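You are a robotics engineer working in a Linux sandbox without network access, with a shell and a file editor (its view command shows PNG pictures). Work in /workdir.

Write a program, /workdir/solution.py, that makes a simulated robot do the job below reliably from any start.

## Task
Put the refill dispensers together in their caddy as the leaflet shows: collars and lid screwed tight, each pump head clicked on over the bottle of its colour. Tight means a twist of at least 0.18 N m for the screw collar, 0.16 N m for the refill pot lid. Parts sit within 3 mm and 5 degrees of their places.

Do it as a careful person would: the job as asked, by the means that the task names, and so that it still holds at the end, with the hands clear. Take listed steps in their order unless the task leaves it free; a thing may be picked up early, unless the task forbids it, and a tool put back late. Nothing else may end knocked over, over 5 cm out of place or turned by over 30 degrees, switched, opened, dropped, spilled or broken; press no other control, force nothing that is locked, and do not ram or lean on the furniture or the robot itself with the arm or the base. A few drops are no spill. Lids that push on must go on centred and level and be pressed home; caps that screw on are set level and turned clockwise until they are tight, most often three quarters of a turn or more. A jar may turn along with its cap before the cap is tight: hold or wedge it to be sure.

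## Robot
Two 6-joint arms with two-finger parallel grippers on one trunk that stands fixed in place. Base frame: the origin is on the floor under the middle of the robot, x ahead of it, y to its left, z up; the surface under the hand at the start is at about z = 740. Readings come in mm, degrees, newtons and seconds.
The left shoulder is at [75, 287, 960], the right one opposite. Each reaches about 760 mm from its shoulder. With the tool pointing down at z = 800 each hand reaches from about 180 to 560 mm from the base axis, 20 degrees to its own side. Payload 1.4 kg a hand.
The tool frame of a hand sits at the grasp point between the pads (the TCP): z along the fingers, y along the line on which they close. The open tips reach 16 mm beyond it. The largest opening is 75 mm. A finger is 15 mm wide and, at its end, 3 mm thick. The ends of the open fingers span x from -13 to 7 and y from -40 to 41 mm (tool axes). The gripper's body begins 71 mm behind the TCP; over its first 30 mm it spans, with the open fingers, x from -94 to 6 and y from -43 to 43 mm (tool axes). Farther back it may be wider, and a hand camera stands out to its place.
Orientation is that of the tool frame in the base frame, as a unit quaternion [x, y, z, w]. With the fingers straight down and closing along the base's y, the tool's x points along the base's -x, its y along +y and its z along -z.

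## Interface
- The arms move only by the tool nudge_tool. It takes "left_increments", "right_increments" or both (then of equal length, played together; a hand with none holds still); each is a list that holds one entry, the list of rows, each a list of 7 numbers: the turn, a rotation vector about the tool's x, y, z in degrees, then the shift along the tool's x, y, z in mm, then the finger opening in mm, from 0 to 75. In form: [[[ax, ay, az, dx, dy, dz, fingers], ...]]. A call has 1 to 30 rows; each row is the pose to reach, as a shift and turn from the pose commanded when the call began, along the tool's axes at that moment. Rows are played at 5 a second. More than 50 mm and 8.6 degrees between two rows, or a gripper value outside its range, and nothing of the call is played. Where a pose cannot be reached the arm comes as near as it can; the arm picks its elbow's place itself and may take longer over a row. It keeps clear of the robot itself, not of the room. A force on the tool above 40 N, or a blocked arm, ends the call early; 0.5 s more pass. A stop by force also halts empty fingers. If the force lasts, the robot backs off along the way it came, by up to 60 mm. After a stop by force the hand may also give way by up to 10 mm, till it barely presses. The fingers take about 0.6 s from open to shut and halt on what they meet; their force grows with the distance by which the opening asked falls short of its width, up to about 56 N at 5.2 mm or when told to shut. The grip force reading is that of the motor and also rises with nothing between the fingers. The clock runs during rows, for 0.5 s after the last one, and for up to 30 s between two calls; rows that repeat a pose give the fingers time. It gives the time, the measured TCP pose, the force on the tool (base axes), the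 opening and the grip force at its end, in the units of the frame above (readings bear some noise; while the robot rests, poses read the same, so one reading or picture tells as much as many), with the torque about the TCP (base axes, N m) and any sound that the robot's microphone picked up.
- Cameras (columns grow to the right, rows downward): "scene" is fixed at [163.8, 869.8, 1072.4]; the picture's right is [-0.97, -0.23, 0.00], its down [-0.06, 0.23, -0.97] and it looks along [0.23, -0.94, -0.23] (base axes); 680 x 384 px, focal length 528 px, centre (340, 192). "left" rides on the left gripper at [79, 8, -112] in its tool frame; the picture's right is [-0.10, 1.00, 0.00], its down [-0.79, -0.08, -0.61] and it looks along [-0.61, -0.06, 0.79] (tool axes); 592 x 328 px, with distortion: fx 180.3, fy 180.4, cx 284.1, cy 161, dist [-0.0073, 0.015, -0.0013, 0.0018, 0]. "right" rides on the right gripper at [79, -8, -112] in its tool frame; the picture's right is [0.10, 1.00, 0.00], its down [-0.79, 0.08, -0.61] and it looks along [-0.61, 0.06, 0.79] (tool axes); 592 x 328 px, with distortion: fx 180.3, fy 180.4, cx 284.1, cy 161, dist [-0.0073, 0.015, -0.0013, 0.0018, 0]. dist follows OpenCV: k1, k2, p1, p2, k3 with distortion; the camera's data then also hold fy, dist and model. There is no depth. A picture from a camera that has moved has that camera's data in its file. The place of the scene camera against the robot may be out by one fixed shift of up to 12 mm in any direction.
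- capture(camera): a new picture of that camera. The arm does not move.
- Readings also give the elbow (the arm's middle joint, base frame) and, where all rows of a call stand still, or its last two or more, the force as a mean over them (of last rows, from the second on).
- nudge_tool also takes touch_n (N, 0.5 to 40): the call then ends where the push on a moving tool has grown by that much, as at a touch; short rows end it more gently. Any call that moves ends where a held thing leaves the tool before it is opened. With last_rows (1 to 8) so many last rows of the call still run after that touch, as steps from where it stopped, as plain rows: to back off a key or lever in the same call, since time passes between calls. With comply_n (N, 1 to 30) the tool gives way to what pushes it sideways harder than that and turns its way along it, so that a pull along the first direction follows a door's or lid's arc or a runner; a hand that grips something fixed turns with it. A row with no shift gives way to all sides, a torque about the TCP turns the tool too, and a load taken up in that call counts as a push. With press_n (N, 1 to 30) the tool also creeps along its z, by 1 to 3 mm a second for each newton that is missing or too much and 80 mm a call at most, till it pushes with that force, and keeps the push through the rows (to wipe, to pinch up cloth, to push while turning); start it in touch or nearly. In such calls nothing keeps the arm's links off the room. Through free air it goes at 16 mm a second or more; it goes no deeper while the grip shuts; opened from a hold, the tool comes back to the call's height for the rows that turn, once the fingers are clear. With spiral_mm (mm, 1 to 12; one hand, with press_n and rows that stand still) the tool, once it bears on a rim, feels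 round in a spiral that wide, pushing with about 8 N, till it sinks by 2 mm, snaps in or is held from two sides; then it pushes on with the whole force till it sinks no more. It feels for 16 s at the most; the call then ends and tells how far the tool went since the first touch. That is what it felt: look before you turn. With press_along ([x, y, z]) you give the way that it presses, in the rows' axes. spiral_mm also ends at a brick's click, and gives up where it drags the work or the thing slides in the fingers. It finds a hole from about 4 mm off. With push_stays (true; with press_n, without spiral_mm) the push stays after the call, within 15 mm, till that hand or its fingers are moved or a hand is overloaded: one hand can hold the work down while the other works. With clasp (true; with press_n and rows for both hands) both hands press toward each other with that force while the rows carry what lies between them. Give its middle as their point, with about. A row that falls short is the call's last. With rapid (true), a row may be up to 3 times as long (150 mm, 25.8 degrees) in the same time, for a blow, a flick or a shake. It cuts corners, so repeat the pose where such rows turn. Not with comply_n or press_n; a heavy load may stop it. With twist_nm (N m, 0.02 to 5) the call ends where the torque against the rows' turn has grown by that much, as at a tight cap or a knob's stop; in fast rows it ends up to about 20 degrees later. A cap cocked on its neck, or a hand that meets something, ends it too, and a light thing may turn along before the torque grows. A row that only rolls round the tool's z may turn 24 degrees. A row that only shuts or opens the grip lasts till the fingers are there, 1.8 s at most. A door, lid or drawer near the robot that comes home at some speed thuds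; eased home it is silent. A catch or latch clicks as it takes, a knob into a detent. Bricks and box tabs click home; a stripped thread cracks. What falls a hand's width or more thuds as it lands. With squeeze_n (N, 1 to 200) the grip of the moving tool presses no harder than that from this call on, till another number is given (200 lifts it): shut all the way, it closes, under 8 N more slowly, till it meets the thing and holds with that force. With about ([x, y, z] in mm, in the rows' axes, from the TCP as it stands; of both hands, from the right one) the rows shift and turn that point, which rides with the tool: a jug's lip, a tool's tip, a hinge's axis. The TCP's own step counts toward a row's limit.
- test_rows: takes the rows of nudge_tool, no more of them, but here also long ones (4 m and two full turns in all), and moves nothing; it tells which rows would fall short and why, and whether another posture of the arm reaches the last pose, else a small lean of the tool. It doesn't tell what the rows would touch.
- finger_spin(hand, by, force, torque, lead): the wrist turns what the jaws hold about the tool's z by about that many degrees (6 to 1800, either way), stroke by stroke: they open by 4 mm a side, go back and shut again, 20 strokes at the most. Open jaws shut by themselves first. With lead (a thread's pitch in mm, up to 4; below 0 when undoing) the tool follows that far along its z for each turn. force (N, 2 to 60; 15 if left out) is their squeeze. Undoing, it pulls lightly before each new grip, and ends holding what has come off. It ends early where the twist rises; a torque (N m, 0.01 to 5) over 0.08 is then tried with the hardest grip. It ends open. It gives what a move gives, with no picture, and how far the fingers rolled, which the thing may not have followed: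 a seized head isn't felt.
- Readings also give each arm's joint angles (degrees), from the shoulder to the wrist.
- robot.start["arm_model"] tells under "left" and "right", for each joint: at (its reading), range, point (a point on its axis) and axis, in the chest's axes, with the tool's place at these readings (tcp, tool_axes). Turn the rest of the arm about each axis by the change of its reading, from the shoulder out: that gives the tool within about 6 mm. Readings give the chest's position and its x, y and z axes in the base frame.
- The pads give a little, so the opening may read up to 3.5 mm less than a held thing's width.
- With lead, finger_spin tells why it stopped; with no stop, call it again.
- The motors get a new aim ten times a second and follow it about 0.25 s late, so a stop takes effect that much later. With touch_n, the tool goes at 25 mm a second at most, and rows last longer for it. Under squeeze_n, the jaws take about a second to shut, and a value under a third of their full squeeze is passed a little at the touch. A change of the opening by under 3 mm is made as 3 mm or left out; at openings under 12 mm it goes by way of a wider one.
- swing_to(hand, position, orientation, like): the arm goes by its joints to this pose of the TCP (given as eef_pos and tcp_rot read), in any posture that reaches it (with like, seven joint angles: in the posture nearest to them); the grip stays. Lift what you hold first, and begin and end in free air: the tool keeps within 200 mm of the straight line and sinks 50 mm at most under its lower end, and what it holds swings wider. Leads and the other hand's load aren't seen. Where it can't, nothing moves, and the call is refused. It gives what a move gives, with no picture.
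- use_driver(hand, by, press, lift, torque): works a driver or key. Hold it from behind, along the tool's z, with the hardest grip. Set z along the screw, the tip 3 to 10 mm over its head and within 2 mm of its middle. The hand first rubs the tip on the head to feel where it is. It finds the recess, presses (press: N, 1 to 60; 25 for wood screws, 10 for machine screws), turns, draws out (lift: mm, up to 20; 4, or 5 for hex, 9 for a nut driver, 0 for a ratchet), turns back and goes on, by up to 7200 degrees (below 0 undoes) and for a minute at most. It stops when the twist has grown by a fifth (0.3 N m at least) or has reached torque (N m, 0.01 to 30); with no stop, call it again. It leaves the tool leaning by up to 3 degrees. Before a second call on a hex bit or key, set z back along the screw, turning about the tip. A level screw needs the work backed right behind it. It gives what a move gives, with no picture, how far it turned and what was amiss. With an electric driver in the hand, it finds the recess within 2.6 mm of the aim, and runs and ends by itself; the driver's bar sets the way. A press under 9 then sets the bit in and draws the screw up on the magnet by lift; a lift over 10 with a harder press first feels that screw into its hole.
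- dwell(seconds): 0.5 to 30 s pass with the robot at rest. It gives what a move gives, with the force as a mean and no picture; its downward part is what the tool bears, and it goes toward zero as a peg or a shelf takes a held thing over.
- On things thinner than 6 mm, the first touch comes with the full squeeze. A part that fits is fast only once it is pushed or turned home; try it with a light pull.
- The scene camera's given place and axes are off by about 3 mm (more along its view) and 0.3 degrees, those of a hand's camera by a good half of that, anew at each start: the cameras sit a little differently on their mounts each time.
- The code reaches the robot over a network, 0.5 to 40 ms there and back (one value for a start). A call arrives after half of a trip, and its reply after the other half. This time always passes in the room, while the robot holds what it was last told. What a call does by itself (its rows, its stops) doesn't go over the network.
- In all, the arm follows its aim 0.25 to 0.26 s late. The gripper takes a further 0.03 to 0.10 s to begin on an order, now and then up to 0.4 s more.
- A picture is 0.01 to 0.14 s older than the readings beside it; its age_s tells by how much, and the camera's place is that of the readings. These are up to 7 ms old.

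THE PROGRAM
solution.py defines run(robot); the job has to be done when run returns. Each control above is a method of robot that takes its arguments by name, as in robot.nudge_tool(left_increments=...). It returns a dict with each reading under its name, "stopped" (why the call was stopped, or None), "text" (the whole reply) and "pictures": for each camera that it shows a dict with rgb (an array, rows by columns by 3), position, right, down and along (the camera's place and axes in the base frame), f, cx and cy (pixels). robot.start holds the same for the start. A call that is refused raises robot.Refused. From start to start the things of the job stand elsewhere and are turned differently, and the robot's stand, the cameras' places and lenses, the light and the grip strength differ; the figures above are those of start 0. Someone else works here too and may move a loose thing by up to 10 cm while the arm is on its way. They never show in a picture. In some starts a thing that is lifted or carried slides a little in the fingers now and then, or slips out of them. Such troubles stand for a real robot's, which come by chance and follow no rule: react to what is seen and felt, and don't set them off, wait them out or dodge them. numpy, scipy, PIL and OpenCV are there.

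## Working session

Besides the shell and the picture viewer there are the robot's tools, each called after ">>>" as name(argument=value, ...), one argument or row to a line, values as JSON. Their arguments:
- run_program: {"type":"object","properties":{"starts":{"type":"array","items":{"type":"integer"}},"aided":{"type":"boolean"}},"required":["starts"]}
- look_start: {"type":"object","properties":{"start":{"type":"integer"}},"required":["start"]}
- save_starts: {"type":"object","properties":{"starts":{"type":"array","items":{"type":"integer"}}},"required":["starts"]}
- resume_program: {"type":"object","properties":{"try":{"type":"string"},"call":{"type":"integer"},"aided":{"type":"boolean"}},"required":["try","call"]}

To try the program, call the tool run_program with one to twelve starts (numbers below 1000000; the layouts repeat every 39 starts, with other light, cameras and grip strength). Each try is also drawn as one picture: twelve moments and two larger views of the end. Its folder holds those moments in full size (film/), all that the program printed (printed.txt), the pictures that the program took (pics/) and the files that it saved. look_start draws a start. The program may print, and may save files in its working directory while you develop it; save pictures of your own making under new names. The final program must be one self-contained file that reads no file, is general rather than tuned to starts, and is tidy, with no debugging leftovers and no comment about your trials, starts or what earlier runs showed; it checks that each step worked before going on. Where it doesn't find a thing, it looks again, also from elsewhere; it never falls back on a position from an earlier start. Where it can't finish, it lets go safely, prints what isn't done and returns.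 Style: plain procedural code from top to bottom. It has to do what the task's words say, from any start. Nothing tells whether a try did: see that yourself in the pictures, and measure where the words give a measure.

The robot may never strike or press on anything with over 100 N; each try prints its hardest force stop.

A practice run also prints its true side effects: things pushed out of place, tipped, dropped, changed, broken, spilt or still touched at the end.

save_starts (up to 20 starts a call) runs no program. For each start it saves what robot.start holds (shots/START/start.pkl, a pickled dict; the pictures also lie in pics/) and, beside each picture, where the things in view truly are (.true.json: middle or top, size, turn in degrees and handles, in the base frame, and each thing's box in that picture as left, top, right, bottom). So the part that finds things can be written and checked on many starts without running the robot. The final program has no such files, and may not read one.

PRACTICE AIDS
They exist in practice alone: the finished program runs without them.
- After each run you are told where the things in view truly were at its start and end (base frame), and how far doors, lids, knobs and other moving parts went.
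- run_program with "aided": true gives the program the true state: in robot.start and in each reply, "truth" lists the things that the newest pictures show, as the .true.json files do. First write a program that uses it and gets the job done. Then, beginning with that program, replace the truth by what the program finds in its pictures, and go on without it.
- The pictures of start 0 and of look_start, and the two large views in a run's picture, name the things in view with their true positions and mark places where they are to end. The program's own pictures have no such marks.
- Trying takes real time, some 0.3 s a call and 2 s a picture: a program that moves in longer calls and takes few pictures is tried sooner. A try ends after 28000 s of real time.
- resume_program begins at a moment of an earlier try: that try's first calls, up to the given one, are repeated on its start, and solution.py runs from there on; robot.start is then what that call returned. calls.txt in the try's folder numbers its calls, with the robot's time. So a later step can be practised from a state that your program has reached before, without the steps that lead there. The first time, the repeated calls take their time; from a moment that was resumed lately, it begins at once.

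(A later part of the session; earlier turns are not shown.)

```bash
cd /workdir; cat src/70_handling.py src/75_screwing.py
```

```text
# ---------------------------------------------------------------- taking and putting

SQUEEZE = {"bottle": 200, "pot": 200, "lid": 30, "collar": 30, "head": 200, "insert": 25, "caddy": 200}
WEIGHT = {"bottle": 0.8, "pot": 0.5, "lid": 0.1, "collar": 0.1, "head": 0.1, "insert": 0.1, "caddy": 1.5}


def held_pose(hand):
    return tool(hand) @ S.holding[hand].held


def measure_load(thing, views, T, before):
    """The pose of a thing in the fingers of a tool at T; it may have slid down and tipped about their line."""
    others, swell = [other for other in things_of("rack", *RESTS) if other is not thing], SWELL[thing.kind]
    pads = pose(apply(T, [0, 0, GRIP[thing.kind][2]]), rot_z(bearing(T[:, 1]) - 90))
    tips = thing.kind in ("bottle", "pot", "insert")
    firm = fit_edges(thing, before, views, [0.15, 0.4, 0.15, 0.2, 0.2, 0.3], (2, 2), others, swell, pads)
    slid = max((fit_edges(thing, turned(raised(before, -slide), pads[:3, 3], tilt * pads[:3, 1]), views,
                          [0.15, 0.4, 2, 0.2, 2 if tips else 0.5, 0.3], (3, 2, 2), others, swell, pads)
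                for slide in (0, 3, 6, 9, 12) for tilt in ((0, -4, 4) if tips else (0,))),
               key=lambda fit: fit.match - 0.006 * np.abs(difference(fit.T, before)[2:]).sum())
    drift = np.abs(difference(firm.T, before)[:3]).max()
    return slid if slid.match > max(firm.match + 0.1 - 0.15 * (drift > 1), 0.6) and slid.T[2, 3] < before[2, 3] + 1 else firm


def check_load(hand):
    """Measures anew how the held thing lies in the fingers; a thin insert is seen against three backgrounds."""
    thing, start, views = S.holding[hand], aim(hand), []
    for aside in (-9, 9, 0) if thing.kind == "insert" else (0,):
        if views or aside:
            go(hand, start @ pose([0, aside, 0]))
        views.append(look(hand))
    for view in views:
        view.camera = views[-1].camera
    fit = measure_load(thing, views, tool(hand), held_pose(hand))
    note("  load", thing.kind, fit.count, round(fit.match, 2), round(fit.size, 3), difference(fit.T, held_pose(hand)), width(hand))
    thing.T, thing.held = fit.T, inverse(tool(hand)) @ fit.T
    return views[-1]


def shut_on(hand, expected, squeeze):
    """Shuts the fingers; opens them again where they do not hold something of the expected width."""
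    opening = S.opening[hand]
    play(hand, [S.q[hand]] * 2, 0, 1, squeeze_n=squeeze)
    if not -5 < width(hand) - expected < 3 + expected / 12:
        found = width(hand)
        set_fingers(hand, opening)
        raise Mishap(f"the fingers shut to {found:.0f} mm instead of {expected:.0f} mm")


def pick(thing, plan):
    """Comes down on a thing with two looks on the way, grips it and lifts it."""
    hand, kind, views = plan.hand, thing.kind, []
    grip, size = grip_pose(kind, *plan.take), grip_width(kind, plan.take[0])

    def over(height):
        return raised(thing.T @ grip, height + sinking(thing.T @ grip, size + 17))

    thing.failed.append(over(0))
    travel(hand, over(45), size + 17)
    for height, reaches in ((12, (6, 4, 3, 2, 2)), (0, (4, 3, 2, 2))):
        views.append(look(hand))
        if resight(thing, views[-1:], 4, reaches) is False or not in_rack(thing) and resight(thing, views, 2) is False:
            raise Mishap("it is not where it was")
        creep(hand, over(height), 12 if height else 4)
    if settle(hand, over(0), 0.8) > 3:
        raise Mishap("the hand does not get down to it")
    shut_on(hand, size, SQUEEZE[kind])
    T = tool(hand)
    thing.T = pose(-T[:3, 1] * (inverse(T) @ thing.T @ grip)[1, 3]) @ thing.T
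    refit(thing, [look(hand)], standing(thing, 0.4 if in_rack(thing) else 1.5), scatter=1.5)
    thing.home, thing.held, thing.seat, thing.failed, S.holding[hand] = thing.T, inverse(T) @ thing.T, None, [], thing
    note("  shut", width(hand), difference(thing.held, inverse(grip)))
    S.load[hand] = lead_for(hand, S.q[hand], UP * WEIGHT[kind], np.zeros(3))
    shift(hand, UP * (92 if in_rack(thing) else 25), pace=12)
    if kind != "insert":
        check_load(hand)


def empty(hand):
    thing = S.holding[hand]
    thing.T = held_pose(hand)
    thing.held, S.holding[hand], S.load[hand] = None, None, np.zeros(6)


def withdraw(hand, height):
    """Lifts the hand straight up, as far as the arm's reach lets it."""
    for rise in range(int(height), 0, -5):
        if straight(hand, aim(hand), raised(tool(hand), rise)):
            go(hand, raised(tool(hand), rise), pace=12)
            return


def let_go(hand, rise=45):
    opening = min(width(hand) + 12, 75)
    empty(hand)
    set_fingers(hand, opening)
    withdraw(hand, rise)


def bear(hand, T, force, radii=(0, 0), turns=0.0):
    """Pushes the held thing down with a force at its pose T, circling from one radius to the other."""
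    held, rows = S.holding[hand].held, []
    shares = np.linspace(0, 1, int(7 * turns))
    offsets = [np.interp(s, (0, 1), radii) * heading(360 * turns * s) for s in shares] + [np.zeros(3)] * 3
    for offset in offsets:
        q = joints_at(hand, moved(T @ inverse(held), np.r_[offset, 0, 0, 0]))
        if joint_room(q) < 0:
            raise Mishap("a pose is out of reach")
        rows.append(q + S.load[hand] + lead_for(hand, q, -UP * force, held[:3, 3]))
    play(hand, filled(hand, rows, 5, 1.2))


def relax(hand):
    """Takes a push off slowly."""
    play(hand, filled(hand, [S.q[hand] + S.load[hand]] * 2, 8, 2))


def hold_at(hand, T, tolerance=0.6):
    """Brings the held thing to pose T; tells whether it has got there."""
    held = S.holding[hand].held
    return settle(hand, T @ inverse(held), tolerance, held[:3, 3]) < 3


def set_down(hand, T, rest):
    """Puts the held thing on the table at pose T, from which it settles into the resting pose."""
    thing = S.holding[hand]
    T = resting(thing.kind, T[:3, :3], apply(rest, middle_of(thing.kind)))
    travel(hand, raised(T, 22) @ inverse(thing.held))
    check_load(hand)
    T = raised(T, sinking(T @ inverse(thing.held), width(hand) + 12))
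    creep(hand, raised(T, 1) @ inverse(thing.held))
    bear(hand, T, 1 + WEIGHT[thing.kind])
    let_go(hand, 60)
    thing.T = rest


def fetch(thing, goals, seated):
    """Takes a thing up so that it can be put at one of the goals; where no grip does, it is moved on the table first."""
    for _ in range(4):
        locate_caddy() if thing is S.caddy else locate(thing)
        takes, puts = stances(thing, [(0, thing.T)], False), stances(thing, goals(), True, seated)
        plan = link(thing.kind, takes, puts)
        relay = plan_relay(thing, puts) if plan.cost > 14 else SimpleNamespace(total=np.inf)
        note(" plan", thing.kind, thing.colour, centre(thing), round(tilt_of(thing.T)), round(bearing(thing.T[:, 0])), len(takes), len(puts),
             [(round(p.cost, 1), p.hand, p.take, p.put, p.goal[:3, 3]) for p in (plan, relay) if hasattr(p, "hand")], relay.total)
        if plan.cost < relay.total + 6:
            pick(thing, plan)
            return plan
        if relay.total == np.inf:
            break
        pick(thing, relay)
        set_down(relay.hand, relay.goal @ relay.turn, relay.goal)
    raise Mishap("no grip takes it there")


def put_aside(hand):
    """Puts the held thing on a free spot of the table, or an insert back into the rack."""
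    thing = S.holding[hand]
    if thing.kind == "insert" and thing.home[2, 2] > 0.9:
        base = raised(thing.home, -REST["insert"])
        travel(hand, raised(base, HOVER["insert"][0]) @ inverse(thing.held))
        if not (descend(hand, base) and hold_at(hand, raised(base, CATCH["insert"] + 3)) and feel_in(hand, base)):
            raise Mishap("it does not go back into the rack")
        let_go(hand)
        return
    thing.T, room = held_pose(hand), room_map(thing)
    places = [(cost + stance_cost(hand, T @ inverse(thing.held), width(hand) + 12, RISE[thing.kind][1]), T)
              for yaw in range(0, 360, 45) for cost, T in free_places(thing, rot_z(yaw) @ thing.home[:3, :3], room, 3)]
    cost, T = min(places, key=lambda place: place[0], default=(np.inf, None))
    if cost == np.inf:
        raise Mishap("there is no place to put it")
    set_down(hand, T, T)


def recover():
    """Gets the hands empty and clear after a mishap; tells whether they are."""
    try:
        for hand in sorted(SIDE, key=lambda hand: hand != S.working):
            thing = S.holding[hand]
            if thing is not None and width(hand) < 3:
                empty(hand)
                thing.T = resting(thing.kind, RESTS[thing.kind][0], centre(thing))
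            if hand == S.working:
                relax(hand)
                if S.holding[hand] is None and S.opening[hand] == 0:
                    set_fingers(hand, min(width(hand) + 12, 75))
                withdraw(hand, 50 if S.holding[hand] is None else RISE[thing.kind][1])
            if S.holding[hand] is not None:
                put_aside(hand)
    except Mishap as mishap:
        print(f"getting clear: {mishap}")
        return False
    return True
# ---------------------------------------------------------------- screwing

LEAD = 3.0
TIGHT = 0.28  # N m, well above what is asked for and well below what strips a thread


def stroke_range(hand, cap, pitch):
    """The longest run of grip yaws, in the cap's frame, over which the hand can turn it."""
    outward = bearing(cap.T[:3, 3] - shoulder(hand)) - bearing(cap.T[:, 0])
    runs = [[]]
    for yaw in outward + np.arange(-105, 106, 7.5):
        if stance_cost(hand, cap.T @ grip_pose(cap.kind, yaw, pitch), GRIP[cap.kind][0] + 11, 16, stack_at(cap.T)) < 2.5:
            runs[-1].append(yaw)
        else:
            runs.append([])
    run = max(runs, key=len) or [0]
    return run[0], run[-1]


def best_strokes(cap):
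    """The hand and pitch that turn the cap farthest in one stroke, and the yaws at the stroke's ends."""
    options = [(hand, pitch, *stroke_range(hand, cap, pitch)) for hand in SIDE for pitch in (0, 8, 15, 22, 30)]
    hand, pitch, last, first = max(options, key=lambda o: min(o[3] - o[2], 150) - 1.5 * o[1] + 20 * (o[0] == S.working) - 200 * (o[3] - o[2] < 20))
    if first - last < 20:
        raise Mishap("no hand can turn it there")
    return hand, pitch, last, first


def arc(hand, cap, pitch, start, end, step, force=0.0):
    """The joints that take the hand round the cap's axis between two yaws, pushing down with a force."""
    rows = []
    for yaw in np.linspace(start, end, int(abs(end - start) / step) + 2)[1:]:
        grip = grip_pose(cap.kind, yaw, pitch)
        q = joints_at(hand, cap.T @ grip)
        rows.append(q + lead_for(hand, q, -UP * force, inverse(grip)[:3, 3]))
    return rows


def yaw_on(hand, cap, near):
    """The hand's yaw in the cap's frame."""
    return near + wrap(bearing((inverse(cap.T) @ tool(hand))[:, 1]) - 90 - near)


def twist_of(hand):
    """The clockwise twist with which the hand turns, without the joints' friction."""
    return S.reading[hand + "_ft_torque"][2] - 0.04


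def tighten(hand, cap, pitch, yaw, last):
    """Turns on in small steps, pressing down so that the caddy stays; tells whether the cap got tight."""
    firm = 0
    while yaw - 4 > last - 8 and firm < 2:
        rows = arc(hand, cap, pitch, yaw, yaw - 3.6, 1.5, 10.0)
        play(hand, rows + rows[-1:])
        yaw = yaw_on(hand, cap, yaw)
        note("   tighten", round(yaw, 1), round(twist_of(hand), 2), S.reading[hand + "_ft_torque"])
        firm = firm + 1 if twist_of(hand) > TIGHT else 0
    return firm == 2


def screw(cap):
    """Turns a cap that sits on its neck clockwise, stroke by stroke, till it is tight."""
    hand, pitch, last, first = best_strokes(cap)
    note("  strokes", hand, pitch, round(last), round(first))
    size, turn, tight = GRIP[cap.kind][0], 0.0, False
    travel(hand, raised(cap.T @ grip_pose(cap.kind, first, pitch), 30), size + 11)
    sight_pocket(look(hand), cap.seat[0])
    while not tight:
        if turn > 1400:
            raise Mishap("it turns without getting tight")
        settle(hand, cap.T @ grip_pose(cap.kind, first, pitch), 1.0, tries=3)
        shut_on(hand, size, 45)
        rows = arc(hand, cap, pitch, first, last, 7 if turn < 400 else 4, 2.5)
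        stopped = play(hand, rows + rows[-1:], twist_nm=0.15)
        yaw = yaw_on(hand, cap, (first + last) / 2)
        note("  stroke", round(turn + first - yaw), stopped, round(twist_of(hand), 2), difference(tool(hand), cap.T @ grip_pose(cap.kind, yaw, pitch))[:3], width(hand))
        if stopped or twist_of(hand) > 0.15:
            tight = tighten(hand, cap, pitch, yaw, last)
            yaw = yaw_on(hand, cap, yaw)
        turn += first - yaw
        height = max(cap.seat[1] - LEAD * (first - yaw) / 360, HOME[cap.kind])
        cap.T, cap.seat = raised(cap.T, height - cap.seat[1]), (cap.seat[0], height)
        relax(hand)
        set_fingers(hand, size + 11)
        if not tight:
            play(hand, arc(hand, cap, pitch, yaw, first, 8))
    withdraw(hand, 45)
```

```bash
cd /workdir; cat src/80_job.py
```

```text
# ---------------------------------------------------------------- the job

COLOURS = ("green", "blue", "pink", "gold")  # of the jars, pocket by pocket
# Heights of a part's foot over the pocket's floor: where it may catch, where it comes to rest, and where it ends.
CATCH = {"bottle": 22, "pot": 22, "insert": 32, "collar": 95, "lid": 56, "head": 122.5}
REST = {"bottle": 0, "pot": 0, "insert": 14, "collar": 88, "lid": 50, "head": 119}
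HOME = {"bottle": 0, "pot": 0, "insert": 14, "collar": 82, "lid": 45, "head": 114}
# The heights at which it halts on its way down, and the force with which it is felt in.
HOVER = {"bottle": (47, 27), "pot": (47, 27), "insert": (114, 102, 83, 38), "collar": (138, 126, 112),
         "lid": (78, 62), "head": (147, 129)}
FEEL = {"bottle": 4.5, "pot": 4.5, "insert": 2.5, "collar": 3.5, "lid": 3.5, "head": 2.5}
# Where it is tried in turn, along the camera's view and across it.
TRIALS = ((0, 0), (2.5, 0), (-2.5, 0), (0, 2.2), (0, -2.2), (4.5, 0), (-4.5, 0))


def parts_in(pocket):
    return [thing for thing in S.things if thing.seat is not None and thing.seat[0] == pocket]


def sight_pocket(view, pocket):
    """Measures where the caddy and the jar in a pocket stand; gives the pose of that jar's foot or of the pocket."""
    seen = refit(S.caddy, [view], standing(S.caddy, 3))
    follow_caddy()
    axis = seat_at(pocket, 0)
    for jar in parts_in(pocket):
        if jar.kind in JARS and refit(jar, [view], standing(jar, 1)):
            axis[:2, 3], seen = jar.T[:2, 3], seen or jar.match > 0.6
    if not seen:
        raise Mishap("the caddy is not where it was")
    for part in parts_in(pocket):
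        part.T = raised(axis, part.seat[1])
    return axis


def height_over(hand, base):
    return held_pose(hand)[2, 3] - base[2, 3]


def bring_over(hand, pocket, turn):
    """Holds a part high over its pocket, and has the caddy looked for where it is not below."""
    thing = S.holding[hand]
    tops = [part.seat[1] + 2 * middle_of(part.kind)[2] for part in S.things if part.seat is not None]
    for _ in range(3):
        high = drawn_in(hand, seat_at(pocket, max(HOVER[thing.kind][0], max(tops, default=0) + 10)) @ turn @ inverse(thing.held))
        if high is None:
            raise Mishap("the caddy is out of reach")
        travel(hand, high)
        if refit(S.caddy, [look(hand)], standing(S.caddy, 4), (6, 4, 3, 2, 2)):
            break
        locate_caddy()


def descend(hand, base):
    """Lowers the held part to just over where it may catch; tells whether nothing has held it up."""
    return all(hold_at(hand, raised(base, height), 1.2) for height in HOVER[S.holding[hand].kind][1:])


def feel_in(hand, base):
    """Lowers the held part, circling where it catches; tells whether it has come to rest in its place."""
    kind = S.holding[hand].kind
    catch, rest, force = CATCH[kind], REST[kind], FEEL[kind]
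    through = catch - min(3.5, (catch - rest) / 2)
    bear(hand, raised(base, catch - 2), force - 1.5)
    note("  touch", difference(held_pose(hand), base))
    for radii in ((0.5, 2.5), (2.5, 4.5)):
        bear(hand, raised(base, catch), force, radii, 3)
        note("  wiggle", difference(held_pose(hand), base))
        if height_over(hand, base) < through:
            break
    height = through + 1
    while rest + 1 < height_over(hand, base) < height - 1:
        height = height_over(hand, base)
        bear(hand, pose([*held_pose(hand)[:2, 3], base[2, 3] + max(height - 6, rest)], base[:3, :3]), force - 0.5, (1, 1), 1)
        note("  down", difference(held_pose(hand), base))
    return height_over(hand, base) < min(rest + 6, through)


def press_on(hand, base):
    """Sets the held head on its stem and presses where it sinks; tells whether it has snapped on."""
    touch = raised(base, CATCH["head"] - 2)
    bear(hand, touch, 1.5)
    note("  touch", difference(held_pose(hand), base))
    top = height_over(hand, base)
    bear(hand, touch, FEEL["head"], (0.5, 2.5), 3)
    note("  wiggle", difference(held_pose(hand), base))
    for force in (8, 13, 17, 21):
        bear(hand, pose([*held_pose(hand)[:2, 3], base[2, 3] + REST["head"]], base[:3, :3]), force)
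        note("  press", force, difference(held_pose(hand), base), "snap" in S.reading["text"])
        sunk = top - height_over(hand, base)
        if "snap" in S.reading["text"] or force < 20 and sunk > 8.5:
            return True
        if sunk < 0.17 * force:
            break
    return False


def check_seat(thing, pocket, height):
    """Looks, if need be also from elsewhere, whether a part sits at this height in its pocket; gives its turn there."""
    thing.seat = pocket, height
    follow_caddy()
    for angle in (None, 0, 50):
        view = look(S.working) if angle is None else look_at(centre(thing), 170, parts_in(pocket), slant(angle))
        sight_pocket(view, pocket)
        seat = thing.T
        seen = refit(thing, [view], [0.5, 0.5, 3, 1, 1, standing(thing, 2)[5]]) and thing.match > 0.55
        miss, thing.T = difference(thing.T, seat), seat
        note("  seat", seen, miss)
        if seen and abs(miss[2]) < 5:
            return miss[5]
    thing.seat = None
    raise Mishap("it does not sit in its place")


def place_caddy():
    """Stands the caddy where both hands can work on it."""
    if not S.front_known:
        locate_caddy()
        find_front()
        S.front_known = True
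    plan = fetch(S.caddy, caddy_places, False)
    set_down(plan.hand, plan.goal, plan.goal)
    locate_caddy()


def put_in(thing, pocket):
    """Puts a jar into its pocket, an insert into its bottle, a cap on its neck or a head on its stem."""
    kind = thing.kind
    plan = fetch(thing, lambda: [(0, seat_at(pocket, REST[kind]))], True)
    hand = plan.hand
    bring_over(hand, pocket, plan.turn)
    for ahead, aside in TRIALS:
        travel(hand, seat_at(pocket, HOVER[kind][0]) @ plan.turn @ inverse(thing.held))
        base = sight_pocket(check_load(hand), pocket) @ plan.turn
        if descend(hand, base):
            base = sight_pocket(look(hand) if kind == "insert" else check_load(hand), pocket) @ plan.turn
            base = pose(rot_z(bearing(tool(hand)[:, 1]) - 90) @ [ahead, aside, 0]) @ base
            hold_at(hand, raised(base, CATCH[kind] + 3))
            note("  hover", difference(held_pose(hand), base))
            if press_on(hand, base) if kind == "head" else feel_in(hand, base):
                break
        relax(hand)
        withdraw(hand, HOVER[kind][0] - height_over(hand, base))
    else:
        raise Mishap("it does not go in")
    relax(hand)
    thing.seat = pocket, (HOME if kind == "head" else REST)[kind]
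    let_go(hand, 55 if kind == "bottle" else 40)


def set_in(thing, pocket):
    """Puts a part in its place unless it is there already, and checks it; gives its turn against that place."""
    if thing.seat is None:
        put_in(thing, pocket)
    return check_seat(thing, *thing.seat)


def screw_on(cap, pocket):
    set_in(cap, pocket)
    screw(cap)
    check_seat(cap, pocket, HOME[cap.kind])


def click_on(head, pocket):
    """Clicks a head on and turns it till its nozzle points to the caddy's front."""
    for _ in range(4):
        askew = set_in(head, pocket)
        if abs(askew) < 2.5:
            return
        options = stances(head, [(0, head.T)], True, True)
        if not options:
            break
        hand, grip = min(options, key=lambda option: options[option][0] + 2 * (option[0] != S.working))
        as_it_is = turned(head.T @ grip_pose("head", *grip), head.T[:3, 3], askew * UP)
        travel(hand, raised(as_it_is, 25), 30)
        settle(hand, as_it_is, 0.8)
        shut_on(hand, GRIP["head"][0], 15)
        creep(hand, turned(tool(hand), head.T[:3, 3], -askew * UP))
        relax(hand)
        set_fingers(hand, 30)
        withdraw(hand, 40)
    raise Mishap("its nozzle does not point to the front")


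def next_of(kind, colour=None):
    """A part of this kind that is not yet in the caddy; one whose place is known comes first."""
    loose = [thing for thing in S.things if thing.kind == kind and colour in (None, thing.colour) and thing.seat is None]
    return min(loose, key=lambda thing: np.inf if thing.T is None else thing.T[0, 3])


def look_round():
    """Calibrates the arms and finds the furniture and the parts."""
    views, T = learn_the_arms()
    learn_wood(views)
    S.caddy = new_thing("caddy", T)
    find_furniture(views)
    for T in rack_places():
        new_thing("insert", T, "white")
    for kind, colour in ([("bottle", colour) for colour in COLOURS[:3]] + [(kind, "gold") for kind in ("pot", "lid") + 3 * ("collar",)]
                         + [("head", colour) for colour in COLOURS[:3]]):
        find(new_thing(kind, None, colour), views)


def stand_back():
    """Lets go of what a hand still holds, as low over the table as it can, and parks the hands."""
    for hand in SIDE:
        thing = S.holding[hand]
        if thing is not None:
            thing.T = held_pose(hand)
            for _, T in free_places(thing, thing.T[:3, :3], room_map(thing), 1):
                set_down(hand, T, T)
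    if S.working is not None:
        travel(S.working, parking_pose(S.working))


def achieve(what, step, *arguments):
    """Tries a step till it has worked, getting clear after each mishap; tells whether it has."""
    note("STEP", what)
    for S.attempt in range(6):
        try:
            if S.attempt and S.front_known:
                locate_caddy()
            step(*arguments)
            return True
        except Mishap as mishap:
            print(f"{what}: {mishap}")
        if not any(recover() for _ in range(3)):
            break
    return False


def run(robot):
    begin(robot)
    jars = (("pot", 3), ("bottle", 0), ("bottle", 1), ("bottle", 2))
    steps = [(f"the {COLOURS[pocket]} {kind} into its pocket", set_in, kind, COLOURS[pocket], pocket) for kind, pocket in jars]
    steps += [(f"an insert into the {COLOURS[pocket]} bottle", set_in, "insert", None, pocket) for pocket in range(3)]
    steps += [(f"a collar on the {COLOURS[pocket]} bottle", screw_on, "collar", None, pocket) for pocket in range(3)]
    steps += [(f"the {COLOURS[pocket]} head on its bottle", click_on, "head", COLOURS[pocket], pocket) for pocket in range(3)]
    steps += [("the lid on the pot", screw_on, "lid", None, 3)]
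    left = [what for what, *_ in steps]
    if achieve("looking round", look_round) and achieve("the caddy to a handy place", place_caddy):
        for what, step, kind, colour, pocket in steps:
            if not achieve(what, step, next_of(kind, colour), pocket):
                break
            left.remove(what)
    achieve("the hands clear", stand_back)
    print("Not done: " + "; ".join(left) if left else "All done.")
```

```bash
cd /workdir; cat src/30_vision.py src/35_colours.py; grep -n "def parking_pose" -A8 src/50_calibration.py; cat dev/dbg.py dev/x_full.py dev/x6.py dev/lab.py
```

```text
# ---------------------------------------------------------------- pictures

def mount_of(hand):
    s = SIDE[hand]
    right, along = unit(np.array([-0.0975 * s, 0.9952, 0])), unit(np.array([-0.6094, -0.0599 * s, 0.7906]))
    down = unit(np.cross(along, right))
    return pose([79.0, 7.7 * s, -112.3], np.c_[np.cross(down, along), down, along])


MOUNT = {hand: mount_of(hand) for hand in SIDE}


def camera_pose(view):
    return tool_at(view.hand, view.q) @ MOUNT[view.hand]


def project(lens, camera, points):
    """The pixels of points for a camera at that pose; what lies behind it lands outside the picture."""
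    local = (points - camera[:3, 3]) @ camera[:3, :3]
    depth = np.maximum(local[..., 2], 1.0)
    x, y = local[..., 0] / depth, local[..., 1] / depth
    r2 = np.minimum(x * x + y * y, 5.0)
    k1, k2, p1, p2 = lens["dist"][:4]
    gain = 1 + r2 * (k1 + k2 * r2)
    u = x * gain + 2 * p1 * x * y + p2 * (r2 + 2 * x * x)
    v = y * gain + 2 * p2 * x * y + p1 * (r2 + 2 * y * y)
    return np.stack([lens["f"] * u + lens["cx"], lens["fy"] * v + lens["cy"]], -1) - 0.5


def free_of_gripper(hand, lens, opening):
    """The part of a hand's picture that its own gripper leaves free."""
    mask = np.full(lens["rgb"].shape[:2], 255, np.uint8)
    s, half = SIDE[hand], opening / 2
    pieces = [*finger_corners(1, opening), *finger_corners(-1, opening),
              np.array(list(itertools.product((-90, 4), (-44, 44), (-72, -100)))),
              np.array(list(itertools.product((-75, -14), (-32, 32), (-100, -150)))),
              np.array(list(itertools.product((-26, 5), (s * (half - 31), s * (half + 20)), (-59, -72))))]
    for corners in pieces:
        pixels = project(lens, MOUNT[hand], corners)
        cv2.fillConvexPoly(mask, cv2.convexHull(np.round(pixels).astype(np.int32)), 0)
    return mask


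def make_view(hand, lens, q, opening):
    bare = free_of_gripper(hand, lens, opening)
    view = SimpleNamespace(hand=hand, lens=lens, q=q, image=lens["rgb"].astype(np.float32), masks=None, vivid=None,
                           bare=bare, free=cv2.erode(bare, np.ones((7, 7), np.uint8), borderValue=0))
    view.camera = camera_pose(view)
    return view


def vivid(view):
    """The picture with colour and shade stressed, in which a coloured thing stands out even in shadow."""
    if view.vivid is None:
        light = np.log(view.image + 30)
        shade = light.mean(2, keepdims=True)
        view.vivid = np.dstack([190 * (light - shade), 110 * shade])
    return view.vivid


def sample(image, pixels, method=cv2.INTER_LINEAR):
    grid = pixels.astype(np.float32).reshape(-1, pixels.shape[-2], 2)
    values = cv2.remap(image, grid, None, method)
    return values.reshape(pixels.shape[:-1] + image.shape[2:])


def top_view(view, z, xs, ys):
    """The picture laid on a level plane, rows along x and columns along y, and where it is valid."""
    grid = np.stack(np.broadcast_arrays(xs[:, None], ys[None, :], float(z)), -1)
    pixels = project(view.lens, view.camera, grid)
    steep = unit(view.camera[:3, 3] - grid)[..., 2] > 0.3
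    return sample(view.image, pixels), (sample(view.free, pixels) == 255) & steep


def visible_edges(view, thing, T, others):
    """Edge samples of a thing at pose T that the view shows: local points, pixels and normals.

    The caddy is seen together with the jars in it.
    """
    eye = apply(inverse(T), view.camera[:3, 3])
    riders = [other for other in others if other.seat and thing.kind == "caddy"]
    blinds = [(other, inverse(seat_pose(*other.seat)) if other in riders else inverse(other.T) @ T) for other in others]
    bodies = [(thing, np.eye(4))] + [(jar, seat_pose(*jar.seat)) for jar in riders if jar.kind in JARS]
    edges = []
    for body, place in bodies:
        points, directions, shown = outline(body.kind, apply(inverse(place), eye))
        points = apply(place, points)
        for other, into in blinds + [(thing, np.eye(4))]:
            if other is not body:
                shown &= ~is_hidden(apply(into, eye), apply(into, points), other.kind, 1.5)
        edges.append(np.c_[points, directions][shown])
    local, directions = np.split(np.vstack(edges), 2, axis=1)
    pixels = project(view.lens, view.camera, apply(T, local))
    along = unit(project(view.lens, view.camera, apply(T, local + directions)) - pixels)
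    mask = view.bare if thing.kind == "head" else view.free
    seen = sample(mask, pixels) == 255 if len(local) else np.zeros(0, bool)
    return local[seen], pixels[seen], np.c_[-along[seen, 1], along[seen, 0]]


def nearest_edges(image, pixels, normals, reach):
    """How far along each normal the picture has an edge, and how strong it is."""
    steps = np.arange(-reach - 1, reach + 1.01, 0.5)
    across = pixels[:, None] + steps[None, :, None] * normals[:, None]
    along = np.c_[normals[:, 1], -normals[:, 0]][:, None]
    profile = sum(sample(image, across + k * along, cv2.INTER_CUBIC) for k in (-1, 0, 1)) / 3
    slope = np.linalg.norm(profile[:, 3:] - profile[:, :-3], axis=2)
    places = (steps[3:] + steps[:-3]) / 2
    is_peak = (slope[:, 1:-1] >= slope[:, :-2]) & (slope[:, 1:-1] > slope[:, 2:])
    merit = is_peak * np.sqrt(slope[:, 1:-1]) * np.exp(-0.5 * (places[1:-1] / (0.8 * reach)) ** 2)
    row, k = np.arange(len(pixels)), merit.argmax(1) + 1
    a, b, c = slope[row, k - 1], slope[row, k], slope[row, k + 1]
    offset = places[k] + 0.5 * np.clip(0.5 * (a - c) / np.minimum(a - 2 * b + c, -1e-6), -0.5, 0.5)
    return offset, b * (merit.max(1) > 0)


def fit_edges(thing, T, views, spread, reaches=(3, 2, 2), others=(), swell=1e-4, about=None):
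    """Moves pose T till the thing's edges lie on those of the views.

    spread limits the shifts and turns, which are those of the frame named about where there is one;
    swell limits the share by which blur may make the thing look larger or smaller.
    """
    prior, middle, size, freedoms = T, extent(thing.kind)[0], 0.0, np.eye(7)
    if about is not None:
        freedoms = block_diag(about[:3, :3], about[:3, :3], 1)
        freedoms[:3, 3:6] = np.radians(np.cross(about[:3, :3].T, (T - about)[:3, 3])).T
    stiffness = np.linalg.inv(freedoms @ np.diag(np.r_[spread, swell] ** 2) @ freedoms.T)
    for reach in reaches:
        slopes, misses, weights = [np.zeros((0, 7))], [np.zeros(0)], [np.zeros(0)]
        for view in views:
            points, pixels, normals = visible_edges(view, thing, T, others)
            if len(points):
                points = points + size * (points - middle)
                pixels = project(view.lens, view.camera, apply(T, points))
                offset, strength = nearest_edges(vivid(view) if thing.kind == "head" else view.image, pixels, normals, reach)
                nudged = [apply(moved(T, 0.01 * e), points) for e in np.eye(6)] + [apply(T, points + 0.01 * (points - middle))]
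                slopes.append(100 * ((project(view.lens, view.camera, np.array(nudged)) - pixels) * normals).sum(2).T)
                misses.append(offset)
                weights.append(np.clip(strength / 22, 0, 1) ** 2)
        A, miss, weight = np.vstack(slopes), np.concatenate(misses), np.concatenate(weights)
        step, pull = np.zeros(7), stiffness @ np.r_[difference(prior, T), -size]
        for scale in (reach / 2, reach / 3, reach / 5, reach / 5):
            w = weight / (1 + ((miss - A @ step) / scale) ** 2) / 0.5 ** 2
            information = A.T @ (A * w[:, None])
            step = np.linalg.solve(information + stiffness, A.T @ (w * miss) + pull)
        T, size = moved(T, step[:6]), size + step[6]
    agree = (np.abs(miss - A @ step) < 0.8) * np.sqrt(weight)
    return SimpleNamespace(T=T, size=size, information=information[:6, :6], count=len(miss),
                           match=agree.sum() / max(len(miss), 1))


def caddy_guesses(view):
    """Level poses at which the view shows something like the row of dark pockets, best first."""
    step = 2.5
    xs, ys = np.arange(130, 720, step), np.arange(-400, 480, step)
    image, valid = top_view(view, TABLE + CADDY_TOP, xs, ys)
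    wooden = cv2.blur((image[..., 0] > 1.2 * image[..., 2]).astype(np.float32), (3, 3)) > 0.8
    light = cv2.GaussianBlur(np.log(image.mean(2) + 8), (0, 0), 1.0)
    slope = np.stack(np.gradient(light), -1)
    slope *= (cv2.erode((valid & wooden).astype(np.uint8), np.ones((3, 3), np.uint8))
              / (np.linalg.norm(slope, axis=2) + 0.06))[..., None]
    rims = np.vstack([frame(POCKET_HALF, POCKET_HALF, 0, 2.5, cx) for cx in POCKETS])
    guesses = []
    for yaw in range(0, 180, 4):
        R = rot_z(yaw)
        cells = np.round(rims[:, :3] @ R.T / step).astype(int) + 48
        outward = rims[:, 9:12] @ R.T
        score = 0
        for axis in range(2):
            kernel = np.zeros((97, 97), np.float32)
            np.add.at(kernel, (cells[:, 0], cells[:, 1]), outward[:, axis] / len(rims))
            score = score + cv2.filter2D(slope[..., axis], -1, kernel, borderType=cv2.BORDER_CONSTANT)
        for _ in range(3):
            i, j = np.unravel_index(score.argmax(), score.shape)
            guesses.append((score[i, j], pose([xs[i], ys[j], TABLE], R)))
            score[max(i - 10, 0):i + 11, max(j - 10, 0):j + 11] = 0
    guesses.sort(key=lambda guess: -guess[0])
    return guesses[:6]


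# ---------------------------------------------------------------- colours

def tints(image):
    """Red against green, blue against green, and brightness, on a logarithmic scale."""
    light = np.log(image + 4.0)
    return np.stack([light[..., 0] - light[..., 1], light[..., 2] - light[..., 1], light[..., 1]], -1)


def learn_wood(views):
    """Notes the tint of the table in each camera; all colours are told against it."""
    for hand in SIDE:
        tops = [top_view(view, TABLE, np.arange(260, 560, 8.0), np.arange(-450, 450, 8.0)) for view in views if view.hand == hand]
        pixels = tints(np.vstack([image[valid] for image, valid in tops]))
        warmth = pixels[:, 0] - pixels[:, 1]
        S.wood[hand] = np.median(pixels[np.abs(warmth - np.percentile(warmth, 60)) < 0.15], 0)


def colours(view):
    """A mask of the picture for each colour."""
    if view.masks is None:
        red, blue, light = np.moveaxis(tints(cv2.GaussianBlur(view.image, (0, 0), 0.7)) - S.wood[view.hand], -1, 0)
        neutral = (np.abs(red + 0.16) < 0.11) & (np.abs(blue - 0.31) < 0.14)
        masks = {"green": (red < -0.26) & (blue < 0.24) & (red + 0.4 * blue < -0.22),
                 "blue": (blue - red > 0.68) & (red < -0.24) & (blue > 0.36),
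                 "pink": (red > 0.04) & (blue > 0.2),
                 "gold": (red > -0.24) & ((blue < -0.26) | (red + 0.3 * blue < -0.065) & (blue < 0.02 + 0.14 * (light > 0.3))),
                 "wood": (np.abs(red) < 0.12) & (np.abs(blue + 0.03) < 0.21),
                 "grey": neutral & (light < -0.15), "white": neutral & (light >= -0.15)}
        masks["gold"] = cv2.morphologyEx(masks["gold"].astype(np.uint8), cv2.MORPH_OPEN, np.ones((3, 3), np.uint8)) > 0
        view.masks = {name: mask & (light > -2.3) & (view.free > 0) for name, mask in masks.items()}
    return view.masks
15:def parking_pose(hand):
16-    """Up and aside; what the hand holds stays level."""
17-    pitch = 0 if S.holding[hand] is None else max(-np.degrees(np.arcsin(aim(hand)[2, 0])), 0)
18-    return polar_pose(hand, 10, 260 + 3 * pitch, 1000, pitch)
19-
20-
21-def park(hand):
22-    swing(hand, parking_pose(hand))
23-
import pickle, time
LOG=[]; TRUTH={}
class Spy:
    def __init__(s,robot): s.r=robot; s.start=robot.start; s.Refused=robot.Refused; s.note(robot.start)
    def note(s,r):
        for t in r.get('truth',[]) or []:
            k=t['name']
            if k in('pump insert','screw collar','pump head'):
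                TRUTH[k]=[u for u in TRUTH.get(k,[]) if np.linalg.norm(np.subtract(u['centre'],t['centre']))>15]+[t]
            else: TRUTH[k]=[t]
    def __getattr__(s,name):
        def f(**k):
            r=getattr(s.r,name)(**k); s.note(r)
            LOG.append(dict(call=name,args=k,**{a:({c:{u:v for u,v in p.items() if u!='rgb'} for c,p in b.items()} if a=='pictures' else b) for a,b in r.items()},things=[(t.number,t.kind,t.colour,None if t.T is None else t.T.copy(),t.held,t.seat) for t in S.things if t.kind in RESTS] if name=='capture' else None,q={h:S.q[h]+S.slack[h] for h in S.q},opening=dict(S.opening),n=len(LOG)+1)); return r
        return f
def dump(**k):
    pickle.dump(dict(start={k:v for k,v in S.robot.start.items() if k!='pictures'},log=LOG,errors=getattr(S,'errors',None),truth=TRUTH,**k),open('log.pkl','wb'))
def truth_pose(t):
    return pose([t['centre'][0],t['centre'][1],t['foot_top_z'][0]],rot_z(t['yaw']))
np.set_printoptions(precision=2, suppress=True, linewidth=200)
def checkpoint(tag=''):
    n=len(LOG)+getattr(S,'calls0',0); d={k:v for k,v in vars(S).items() if k not in('robot','reading')}; d['calls0']=n
    pickle.dump(d,open(f'state_{n}.pkl','wb')); print('== checkpoint',n,tag,round(time.process_time()))
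def restore(robot,run,n):
    begin(Spy(robot)); vars(S).update(pickle.load(open(f'/workdir/runs/{run}/state_{n}.pkl','rb')))
    global NUMBERS; NUMBERS=itertools.count(1000)
import builtins, traceback
_lines=[]
def print(*w):
    s=f'[{len(LOG)}] '+' '.join(str(x) for x in w).replace('np.float64','').replace('array','')
    open('full.txt','a').write(s+'\n')
    if not str(w[0]).startswith((' ','STEP','calib','==')): builtins.print(s[:200])
def note(*w):
    if w[0]=='STEP': checkpoint(w[1])
    print(*w)
    if w[0] in('  refit','  load','  shut','  seat') and LOG[-1].get('truth'):
        pass
_run=run
def run(robot):
    try: _run(Spy(robot))
    except Exception: print('CRASH',traceback.format_exc()[-900:]); builtins.print(traceback.format_exc()[-700:])
    finally: dump(things=S.things)
def run(robot):
    import glob
    n=max(int(f.split('_')[-1][:-4]) for f in glob.glob('/workdir/runs/023_start1/state_*.pkl'))
    restore(robot,'023_start1',n); hand='right'; S.working=hand
    head=[t for t in S.things if t.kind=='head' and t.colour=='blue'][0]
    def show(tag):
        r=S.robot.capture(camera=hand)
        print(tag,[(t['name'][-6:],t['centre'],t['yaw']) for t in r['truth'] if t['name'] in('pump head','bottle caddy','toner dispenser','pump insert') and (abs(t['centre'][1]-head.T[1,3])<25 or 'caddy' in t['name'])],round(bearing(tool(hand)[:,1]),1),S.reading[hand+'_ft_torque'],width(hand))
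    opts=[(stance_cost(hand,head.T@grip_pose('head',y,p),30,30,stack_at(head.T)),y,p) for y in(270,262,278) for p in (0,7.5,15)]
    c,y,p=min(opts); print(opts); G=head.T@grip_pose('head',y,p)
    travel(hand,raised(G,30),30); show('over')
    settle(hand,raised(G,1),1.0); shut_on(hand,18,30); show('shut')
    c=head.T[:3,3]
    for a in (-3,-6,-9,-12,-20,-12,-6):
        go(hand,turned(raised(G,1),c,UP*a),pace=3); show(a)
    relax(hand); set_fingers(hand,30); withdraw(hand,35); show('end'); dump()
import glob, pickle, sys, time, os, json
for f in sorted(glob.glob('/workdir/src/*.py')): exec(compile(open(f).read(),f,'exec'))
sys.path.insert(0,'/workdir/dev')
from view import *
np.set_printoptions(precision=2, suppress=True, linewidth=200)
def T_of(p,q): return pose(p,Rotation.from_quat(q).as_matrix())
def camT(p):
    R=np.array([p['right'],p['down'],p['along']]).T; U,_,V=np.linalg.svd(R); return pose(p['position'],U@V)
def overlay(view,items,k=3,crop=None,others=()):
    im=cv2.resize(view.lens['rgb'],None,fx=k,fy=k,interpolation=cv2.INTER_CUBIC)
    cs,_=cv2.findContours(cv2.resize(view.free,None,fx=k,fy=k,interpolation=cv2.INTER_NEAREST),cv2.RETR_LIST,cv2.CHAIN_APPROX_NONE); cv2.drawContours(im,cs,-1,(0,0,255),1)
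    allp=[]
    for th,T in items:
        P,uv,n=visible_edges(view,th,T,[o for o in others if o is not th])
        if not len(P): continue
        d,s=nearest_edges(view.image,uv,n,2); allp.append(uv)
        for a,e,q in zip(uv,d,s): cv2.circle(im,tuple(np.round((a+.5)*k-.5).astype(int)),1 if k<5 else 2,(0,255,0) if abs(e)<.6 and q>10 else (255,0,0),-1)
    if crop and allp:
        uv=np.vstack(allp); lo=np.maximum(uv.min(0)-crop,0)*k; hi=(uv.max(0)+crop)*k; im=im[int(lo[1]):int(hi[1]),int(lo[0]):int(hi[0])]
    return np.ascontiguousarray(im[::-1,::-1])
def truths(st,L):
    TR={}
    for l in [st]+L:
        for t in l.get('truth',[]): TR[t['name'],tuple(t['centre'])]=t
    return list(TR.values())
def load(run,align=True,only=None):
    D=pickle.load(open(f'/workdir/runs/{run}/log.pkl','rb'))
    S.zero={};S.stand={};S.flange={}; set_errors(D['errors']); V=[]; files=pic_files(run); w=dict(left=75,right=75)
    for l in D['log']:
        if l['call']=='capture':
            h=l['args']['camera']
            if h=='scene': continue
            if only and l['n'] not in only: continue
            if 'rgb' not in l['pictures'][h]: l['pictures'][h]['rgb']=np.array(Image.open(files[l['n']]).convert('RGB'))
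            v=make_view(h,l['pictures'][h],l['q'][h],w[h]); v.n=l['n']; v.truth=l.get('truth'); v.things=l.get('things'); V.append(v)
        elif 'left_width' in l: w={h:l[h+'_width'] for h in SIDE}
    if align and D['truth']:
        t=D['truth']['bottle caddy'][0]; T=pose([*t['centre'][:2],740],rot_z(t['yaw']))
        fs=[s for s in (sight_caddy(v,[T]) for v in V[:22:3]) if s and np.linalg.norm(s.T[:3,3]-T[:3,3])<25]
        d=np.median([difference(s.T,T) for s in fs],0); d[2:5]=0; A=T@inverse(moved(T,d)); D['align']=A
        for h in SIDE: S.stand[h]=A@S.stand[h]
        for v in V: v.camera=camera_pose(v)
    return D,V
def mosaic(V,z=740,step=1.5):
    xs,ys=np.arange(100,800,step),np.arange(-650,650,step); acc=0;W=0
    for v in V:
        im,ok=top_view(v,z,xs,ys); g=np.stack(np.broadcast_arrays(xs[:,None],ys[None,:],float(z)),-1)-v.camera[:3,3]
        w=ok*(abs(g[...,2])/np.linalg.norm(g,axis=2))**12; acc=acc+im*w[...,None]; W=W+w
    im=(acc/(W[...,None]+1e-12)).astype(np.uint8)[::-1,::-1].copy()
    for x in range(100,800,100): cv2.line(im,(0,int((xs[-1]-x)/step)),(len(ys),int((xs[-1]-x)/step)),(0,255,255),1)
    for y in range(-600,650,100): cv2.line(im,(int((ys[-1]-y)/step),0),(int((ys[-1]-y)/step),len(xs)),(0,255,255) if y else (255,0,0),1)
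    return im
def load2(run,n):
    ns={}; exec(open('/workdir/dev/cal.py').read().split('def use_cal')[0],ns)
    D=pickle.load(open(f'/workdir/runs/{run}/log.pkl','rb'))
    S.zero={};S.stand={};S.flange={}; set_errors(np.array(ns['CAL'][n][0])); V={}; w={h:D['start'][h+'_width'] for h in SIDE}
    for h in SIDE: S.stand[h]=np.array(ns['CAL'][n][1])@S.stand[h]
    for l in D['log']:
        if l['call']=='capture':
            h=l['args']['camera']
            if h=='scene': continue
            v=make_view(h,l['pictures'][h],l['q'][h],w[h]); v.n=l['n']; v.truth=l.get('truth'); v.w=w[h]; V[v.n]=v
        elif 'left_width' in l: w={h:l[h+'_width'] for h in SIDE}
    return D,V
def rectify(v,O,ex,ey,us,vs,k=6,grid=10):
    u=np.arange(us[0],us[1],1/k); w=np.arange(vs[1],vs[0],-1/k)
    P=np.array(O,float)+u[None,:,None]*np.array(ex)+w[:,None,None]*np.array(ey)
    im=sample(v.lens['rgb'],project(v.lens,v.camera,P),cv2.INTER_CUBIC).copy()
    for a in range(-300,300,grid):
        for b in range(-300,300,grid):
            if us[0]<a<us[1] and vs[0]<b<vs[1]: cv2.circle(im,(int((a-us[0])*k),int((vs[1]-b)*k)),2 if a and b else 3,(255,0,0),-1)
    return im
def facing(v,p,us,vs,k=6,grid=10):
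    d=unit((np.array(p,float)-v.camera[:3,3])*[1,1,0]); return rectify(v,p,np.cross(d,UP),UP,us,vs,k,grid)
def zoom(v,p,half=40,k=5):
    u=project(v.lens,v.camera,np.array([p],float))[0]; im=cv2.getRectSubPix(v.lens['rgb'],(2*half,2*half),tuple(map(float,np.round(u)+.5)))
    return cv2.resize(im[::-1,::-1],None,fx=k,fy=k,interpolation=cv2.INTER_CUBIC)
def scatter(xs,ys,lim,title,size=300):
    im=np.full((size,size,3),255,np.uint8); f=lambda v,l:int(size/2+v/l*size/2)
    for g in np.arange(-5,5,.5): cv2.line(im,(f(g,lim[0]),0),(f(g,lim[0]),size),(220,)*3 if g else (0,0,0)); cv2.line(im,(0,f(g,lim[1])),(size,f(g,lim[1])),(220,)*3 if g else (0,0,0))
    for (x,y),c in zip(zip(xs,ys),[(255,0,0),(0,0,255),(0,160,0),(0,0,0)]):
        for a,b in zip(x,y): cv2.circle(im,(f(a,lim[0]),f(-b,lim[1])),2,c,-1)
    cv2.putText(im,title,(4,14),0,.45,(0,0,0)); return im
def load3(run):
    import re
    D,V=load(run,False); w=open(f'/workdir/runs/{run}/printed.txt').read().strip().split('\n')[-1]
    a=[float(x) for x in re.findall(r'-?\d+\.?\d*',w)]; t=D['truth']['bottle caddy'][0]
    T=pose(a[:3],rot_z(t['yaw']+wrap(a[3]-t['yaw'],180))); D['caddy']=pose([*t['centre'][:2],740],rot_z(t['yaw'])); A=D['caddy']@inverse(T)
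    for h in SIDE: S.stand[h]=A@S.stand[h]
    for v in V: v.camera=camera_pose(v)
    return D,V
S.wood={}
def classes(v):
    im=np.zeros(v.image.shape,np.uint8)
    for k,c in dict(green=(0,200,0),blue=(0,90,255),pink=(255,0,200),gold=(255,200,0),grey=(70,70,70),white=(255,255,255)).items(): im[colours(v)[k]]=c
    return im
```

```bash
cd /workdir; ls runs | tr '\n' ' '; echo; for f in runs/02[5-9]*/full.txt; do echo "== $f $(wc -l < $f)"; grep -v '^\[[0-9]*\]  \|STEP\|== check\|calib' $f | cut -c1-110 | awk '{$1=""; print}' | sort | uniq -c | head -8; done 2>/dev/null | head -130
```

```text
003_start5 004_start5 005_start3 005_start5 005_start7 006_start7 007_start1 007_start23 007_start5 008_start5 009_start5 010_start5 011_start14 011_start5 012_start5 013_start5 014_start1 015_start1 016_start1 017_start1 018_start1 019_start1 020_start1 021_start1 022_start0 022_start10 022_start15 022_start16 022_start17 022_start2 022_start26 022_start30 022_start4 022_start6 022_start8 022_start9 023_start0 023_start1 023_start10 023_start20 023_start3 023_start9 024_start1 025_start1 026_start39 026_start42 026_start44 026_start49 026_start54 026_start55 026_start65 026_start69 027_start44 028_start44 029_start39 029_start42 029_start44 029_start49 029_start54 029_start55 029_start65 029_start69 030_start44 
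== runs/026_start39/full.txt 349
      1  Not done: a collar on the pink bottle; the green head on its bottle; the blue head on its bottle; the pi
      6  a collar on the pink bottle: the hand does not get down to it
== runs/026_start42/full.txt 377
      1  Not done: a collar on the pink bottle; the green head on its bottle; the blue head on its bottle; the pi
      1  a collar on the blue bottle: it is not where it was
      1  a collar on the pink bottle: it is not where it was
      5  a collar on the pink bottle: the hand does not get down to it
      1  an insert into the green bottle: the fingers shut to 0 mm instead of 12 mm
== runs/026_start44/full.txt 594
      1  Not done: the blue head on its bottle; the pink head on its bottle; the lid on the pot
      1  a collar on the pink bottle: the caddy is not to be seen
      1  a collar on the pink bottle: the caddy is not where it was
      5  the blue head on its bottle: it does not go in
      1  the blue head on its bottle: it is not where it was
== runs/026_start49/full.txt 471
      1  Not done: the green head on its bottle; the blue head on its bottle; the pink head on its bottle; the li
      3  a collar on the pink bottle: it is not where it was
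      1  a collar on the pink bottle: something is in the way
      1  a collar on the pink bottle: the hand does not get down to it
      5  an insert into the blue bottle: the fingers shut to 21 mm instead of 12 mm
      6  the green head on its bottle: the hand does not get down to it
== runs/026_start54/full.txt 263
      1  Not done: a collar on the blue bottle; a collar on the pink bottle; the green head on its bottle; the bl
      1  a collar on the blue bottle: it is not where it was
      5  a collar on the blue bottle: the caddy is not to be seen
== runs/026_start55/full.txt 487
      1  Not done: the pink head on its bottle; the lid on the pot
      1  the caddy to a handy place: it is not where it was
      1  the green head on its bottle: the hand does not get down to it
      1  the pink head on its bottle: the arm has been stopped
      5  the pink head on its bottle: the hand does not get down to it
== runs/026_start65/full.txt 286
      1  Not done: a collar on the blue bottle; a collar on the pink bottle; the green head on its bottle; the bl
      4  a collar on the blue bottle: no grip takes it there
      1  a collar on the blue bottle: no hand can get a view of the place
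      1  a collar on the blue bottle: the caddy is not to be seen
== runs/026_start69/full.txt 450
      1  Not done: the blue head on its bottle; the pink head on its bottle; the lid on the pot
      3  the blue head on its bottle: a pose is out of reach
      3  the blue head on its bottle: the hand does not get down to it
      1  the green head on its bottle: the hand does not get down to it
== runs/029_start39/full.txt 524
      1  All done.
      1  a collar on the blue bottle: the caddy is not where it was
      1  the lid on the pot: it is not where it was
      1  the lid on the pot: the caddy is not where it was
== runs/029_start42/full.txt 247
      1  Not done: a collar on the green bottle; a collar on the blue bottle; a collar on the pink bottle; the gr
      1  a collar on the green bottle: it is not where it was
      5  a collar on the green bottle: no grip takes it there
== runs/029_start44/full.txt 563
      1  All done.
      5  the lid on the pot: the hand does not get down to it
      1  the pink head on its bottle: the arm has been stopped
      1  the pink head on its bottle: the hand does not get down to it
== runs/029_start49/full.txt 496
      1  All done.
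== runs/029_start54/full.txt 745
      1  All done.
      2  the blue head on its bottle: it does not go in
      1  the blue head on its bottle: the hand does not get down to it
      1  the lid on the pot: the hand does not get down to it
== runs/029_start55/full.txt 551
      1  Not done: the pink head on its bottle; the lid on the pot
      1  the blue bottle into its pocket: it does not go in
      2  the pink head on its bottle: something is in the way
      4  the pink head on its bottle: the fingers shut to 16 mm instead of 35 mm
== runs/029_start65/full.txt 32
      1  Not done: the gold pot into its pocket; the green bottle into its pocket; the blue bottle into its pocket
      6  the caddy to a handy place: there is no free way
== runs/029_start69/full.txt 249
      1  Not done: an insert into the blue bottle; an insert into the pink bottle; a collar on the green bottle;
      6  an insert into the blue bottle: it is not to be seen
```

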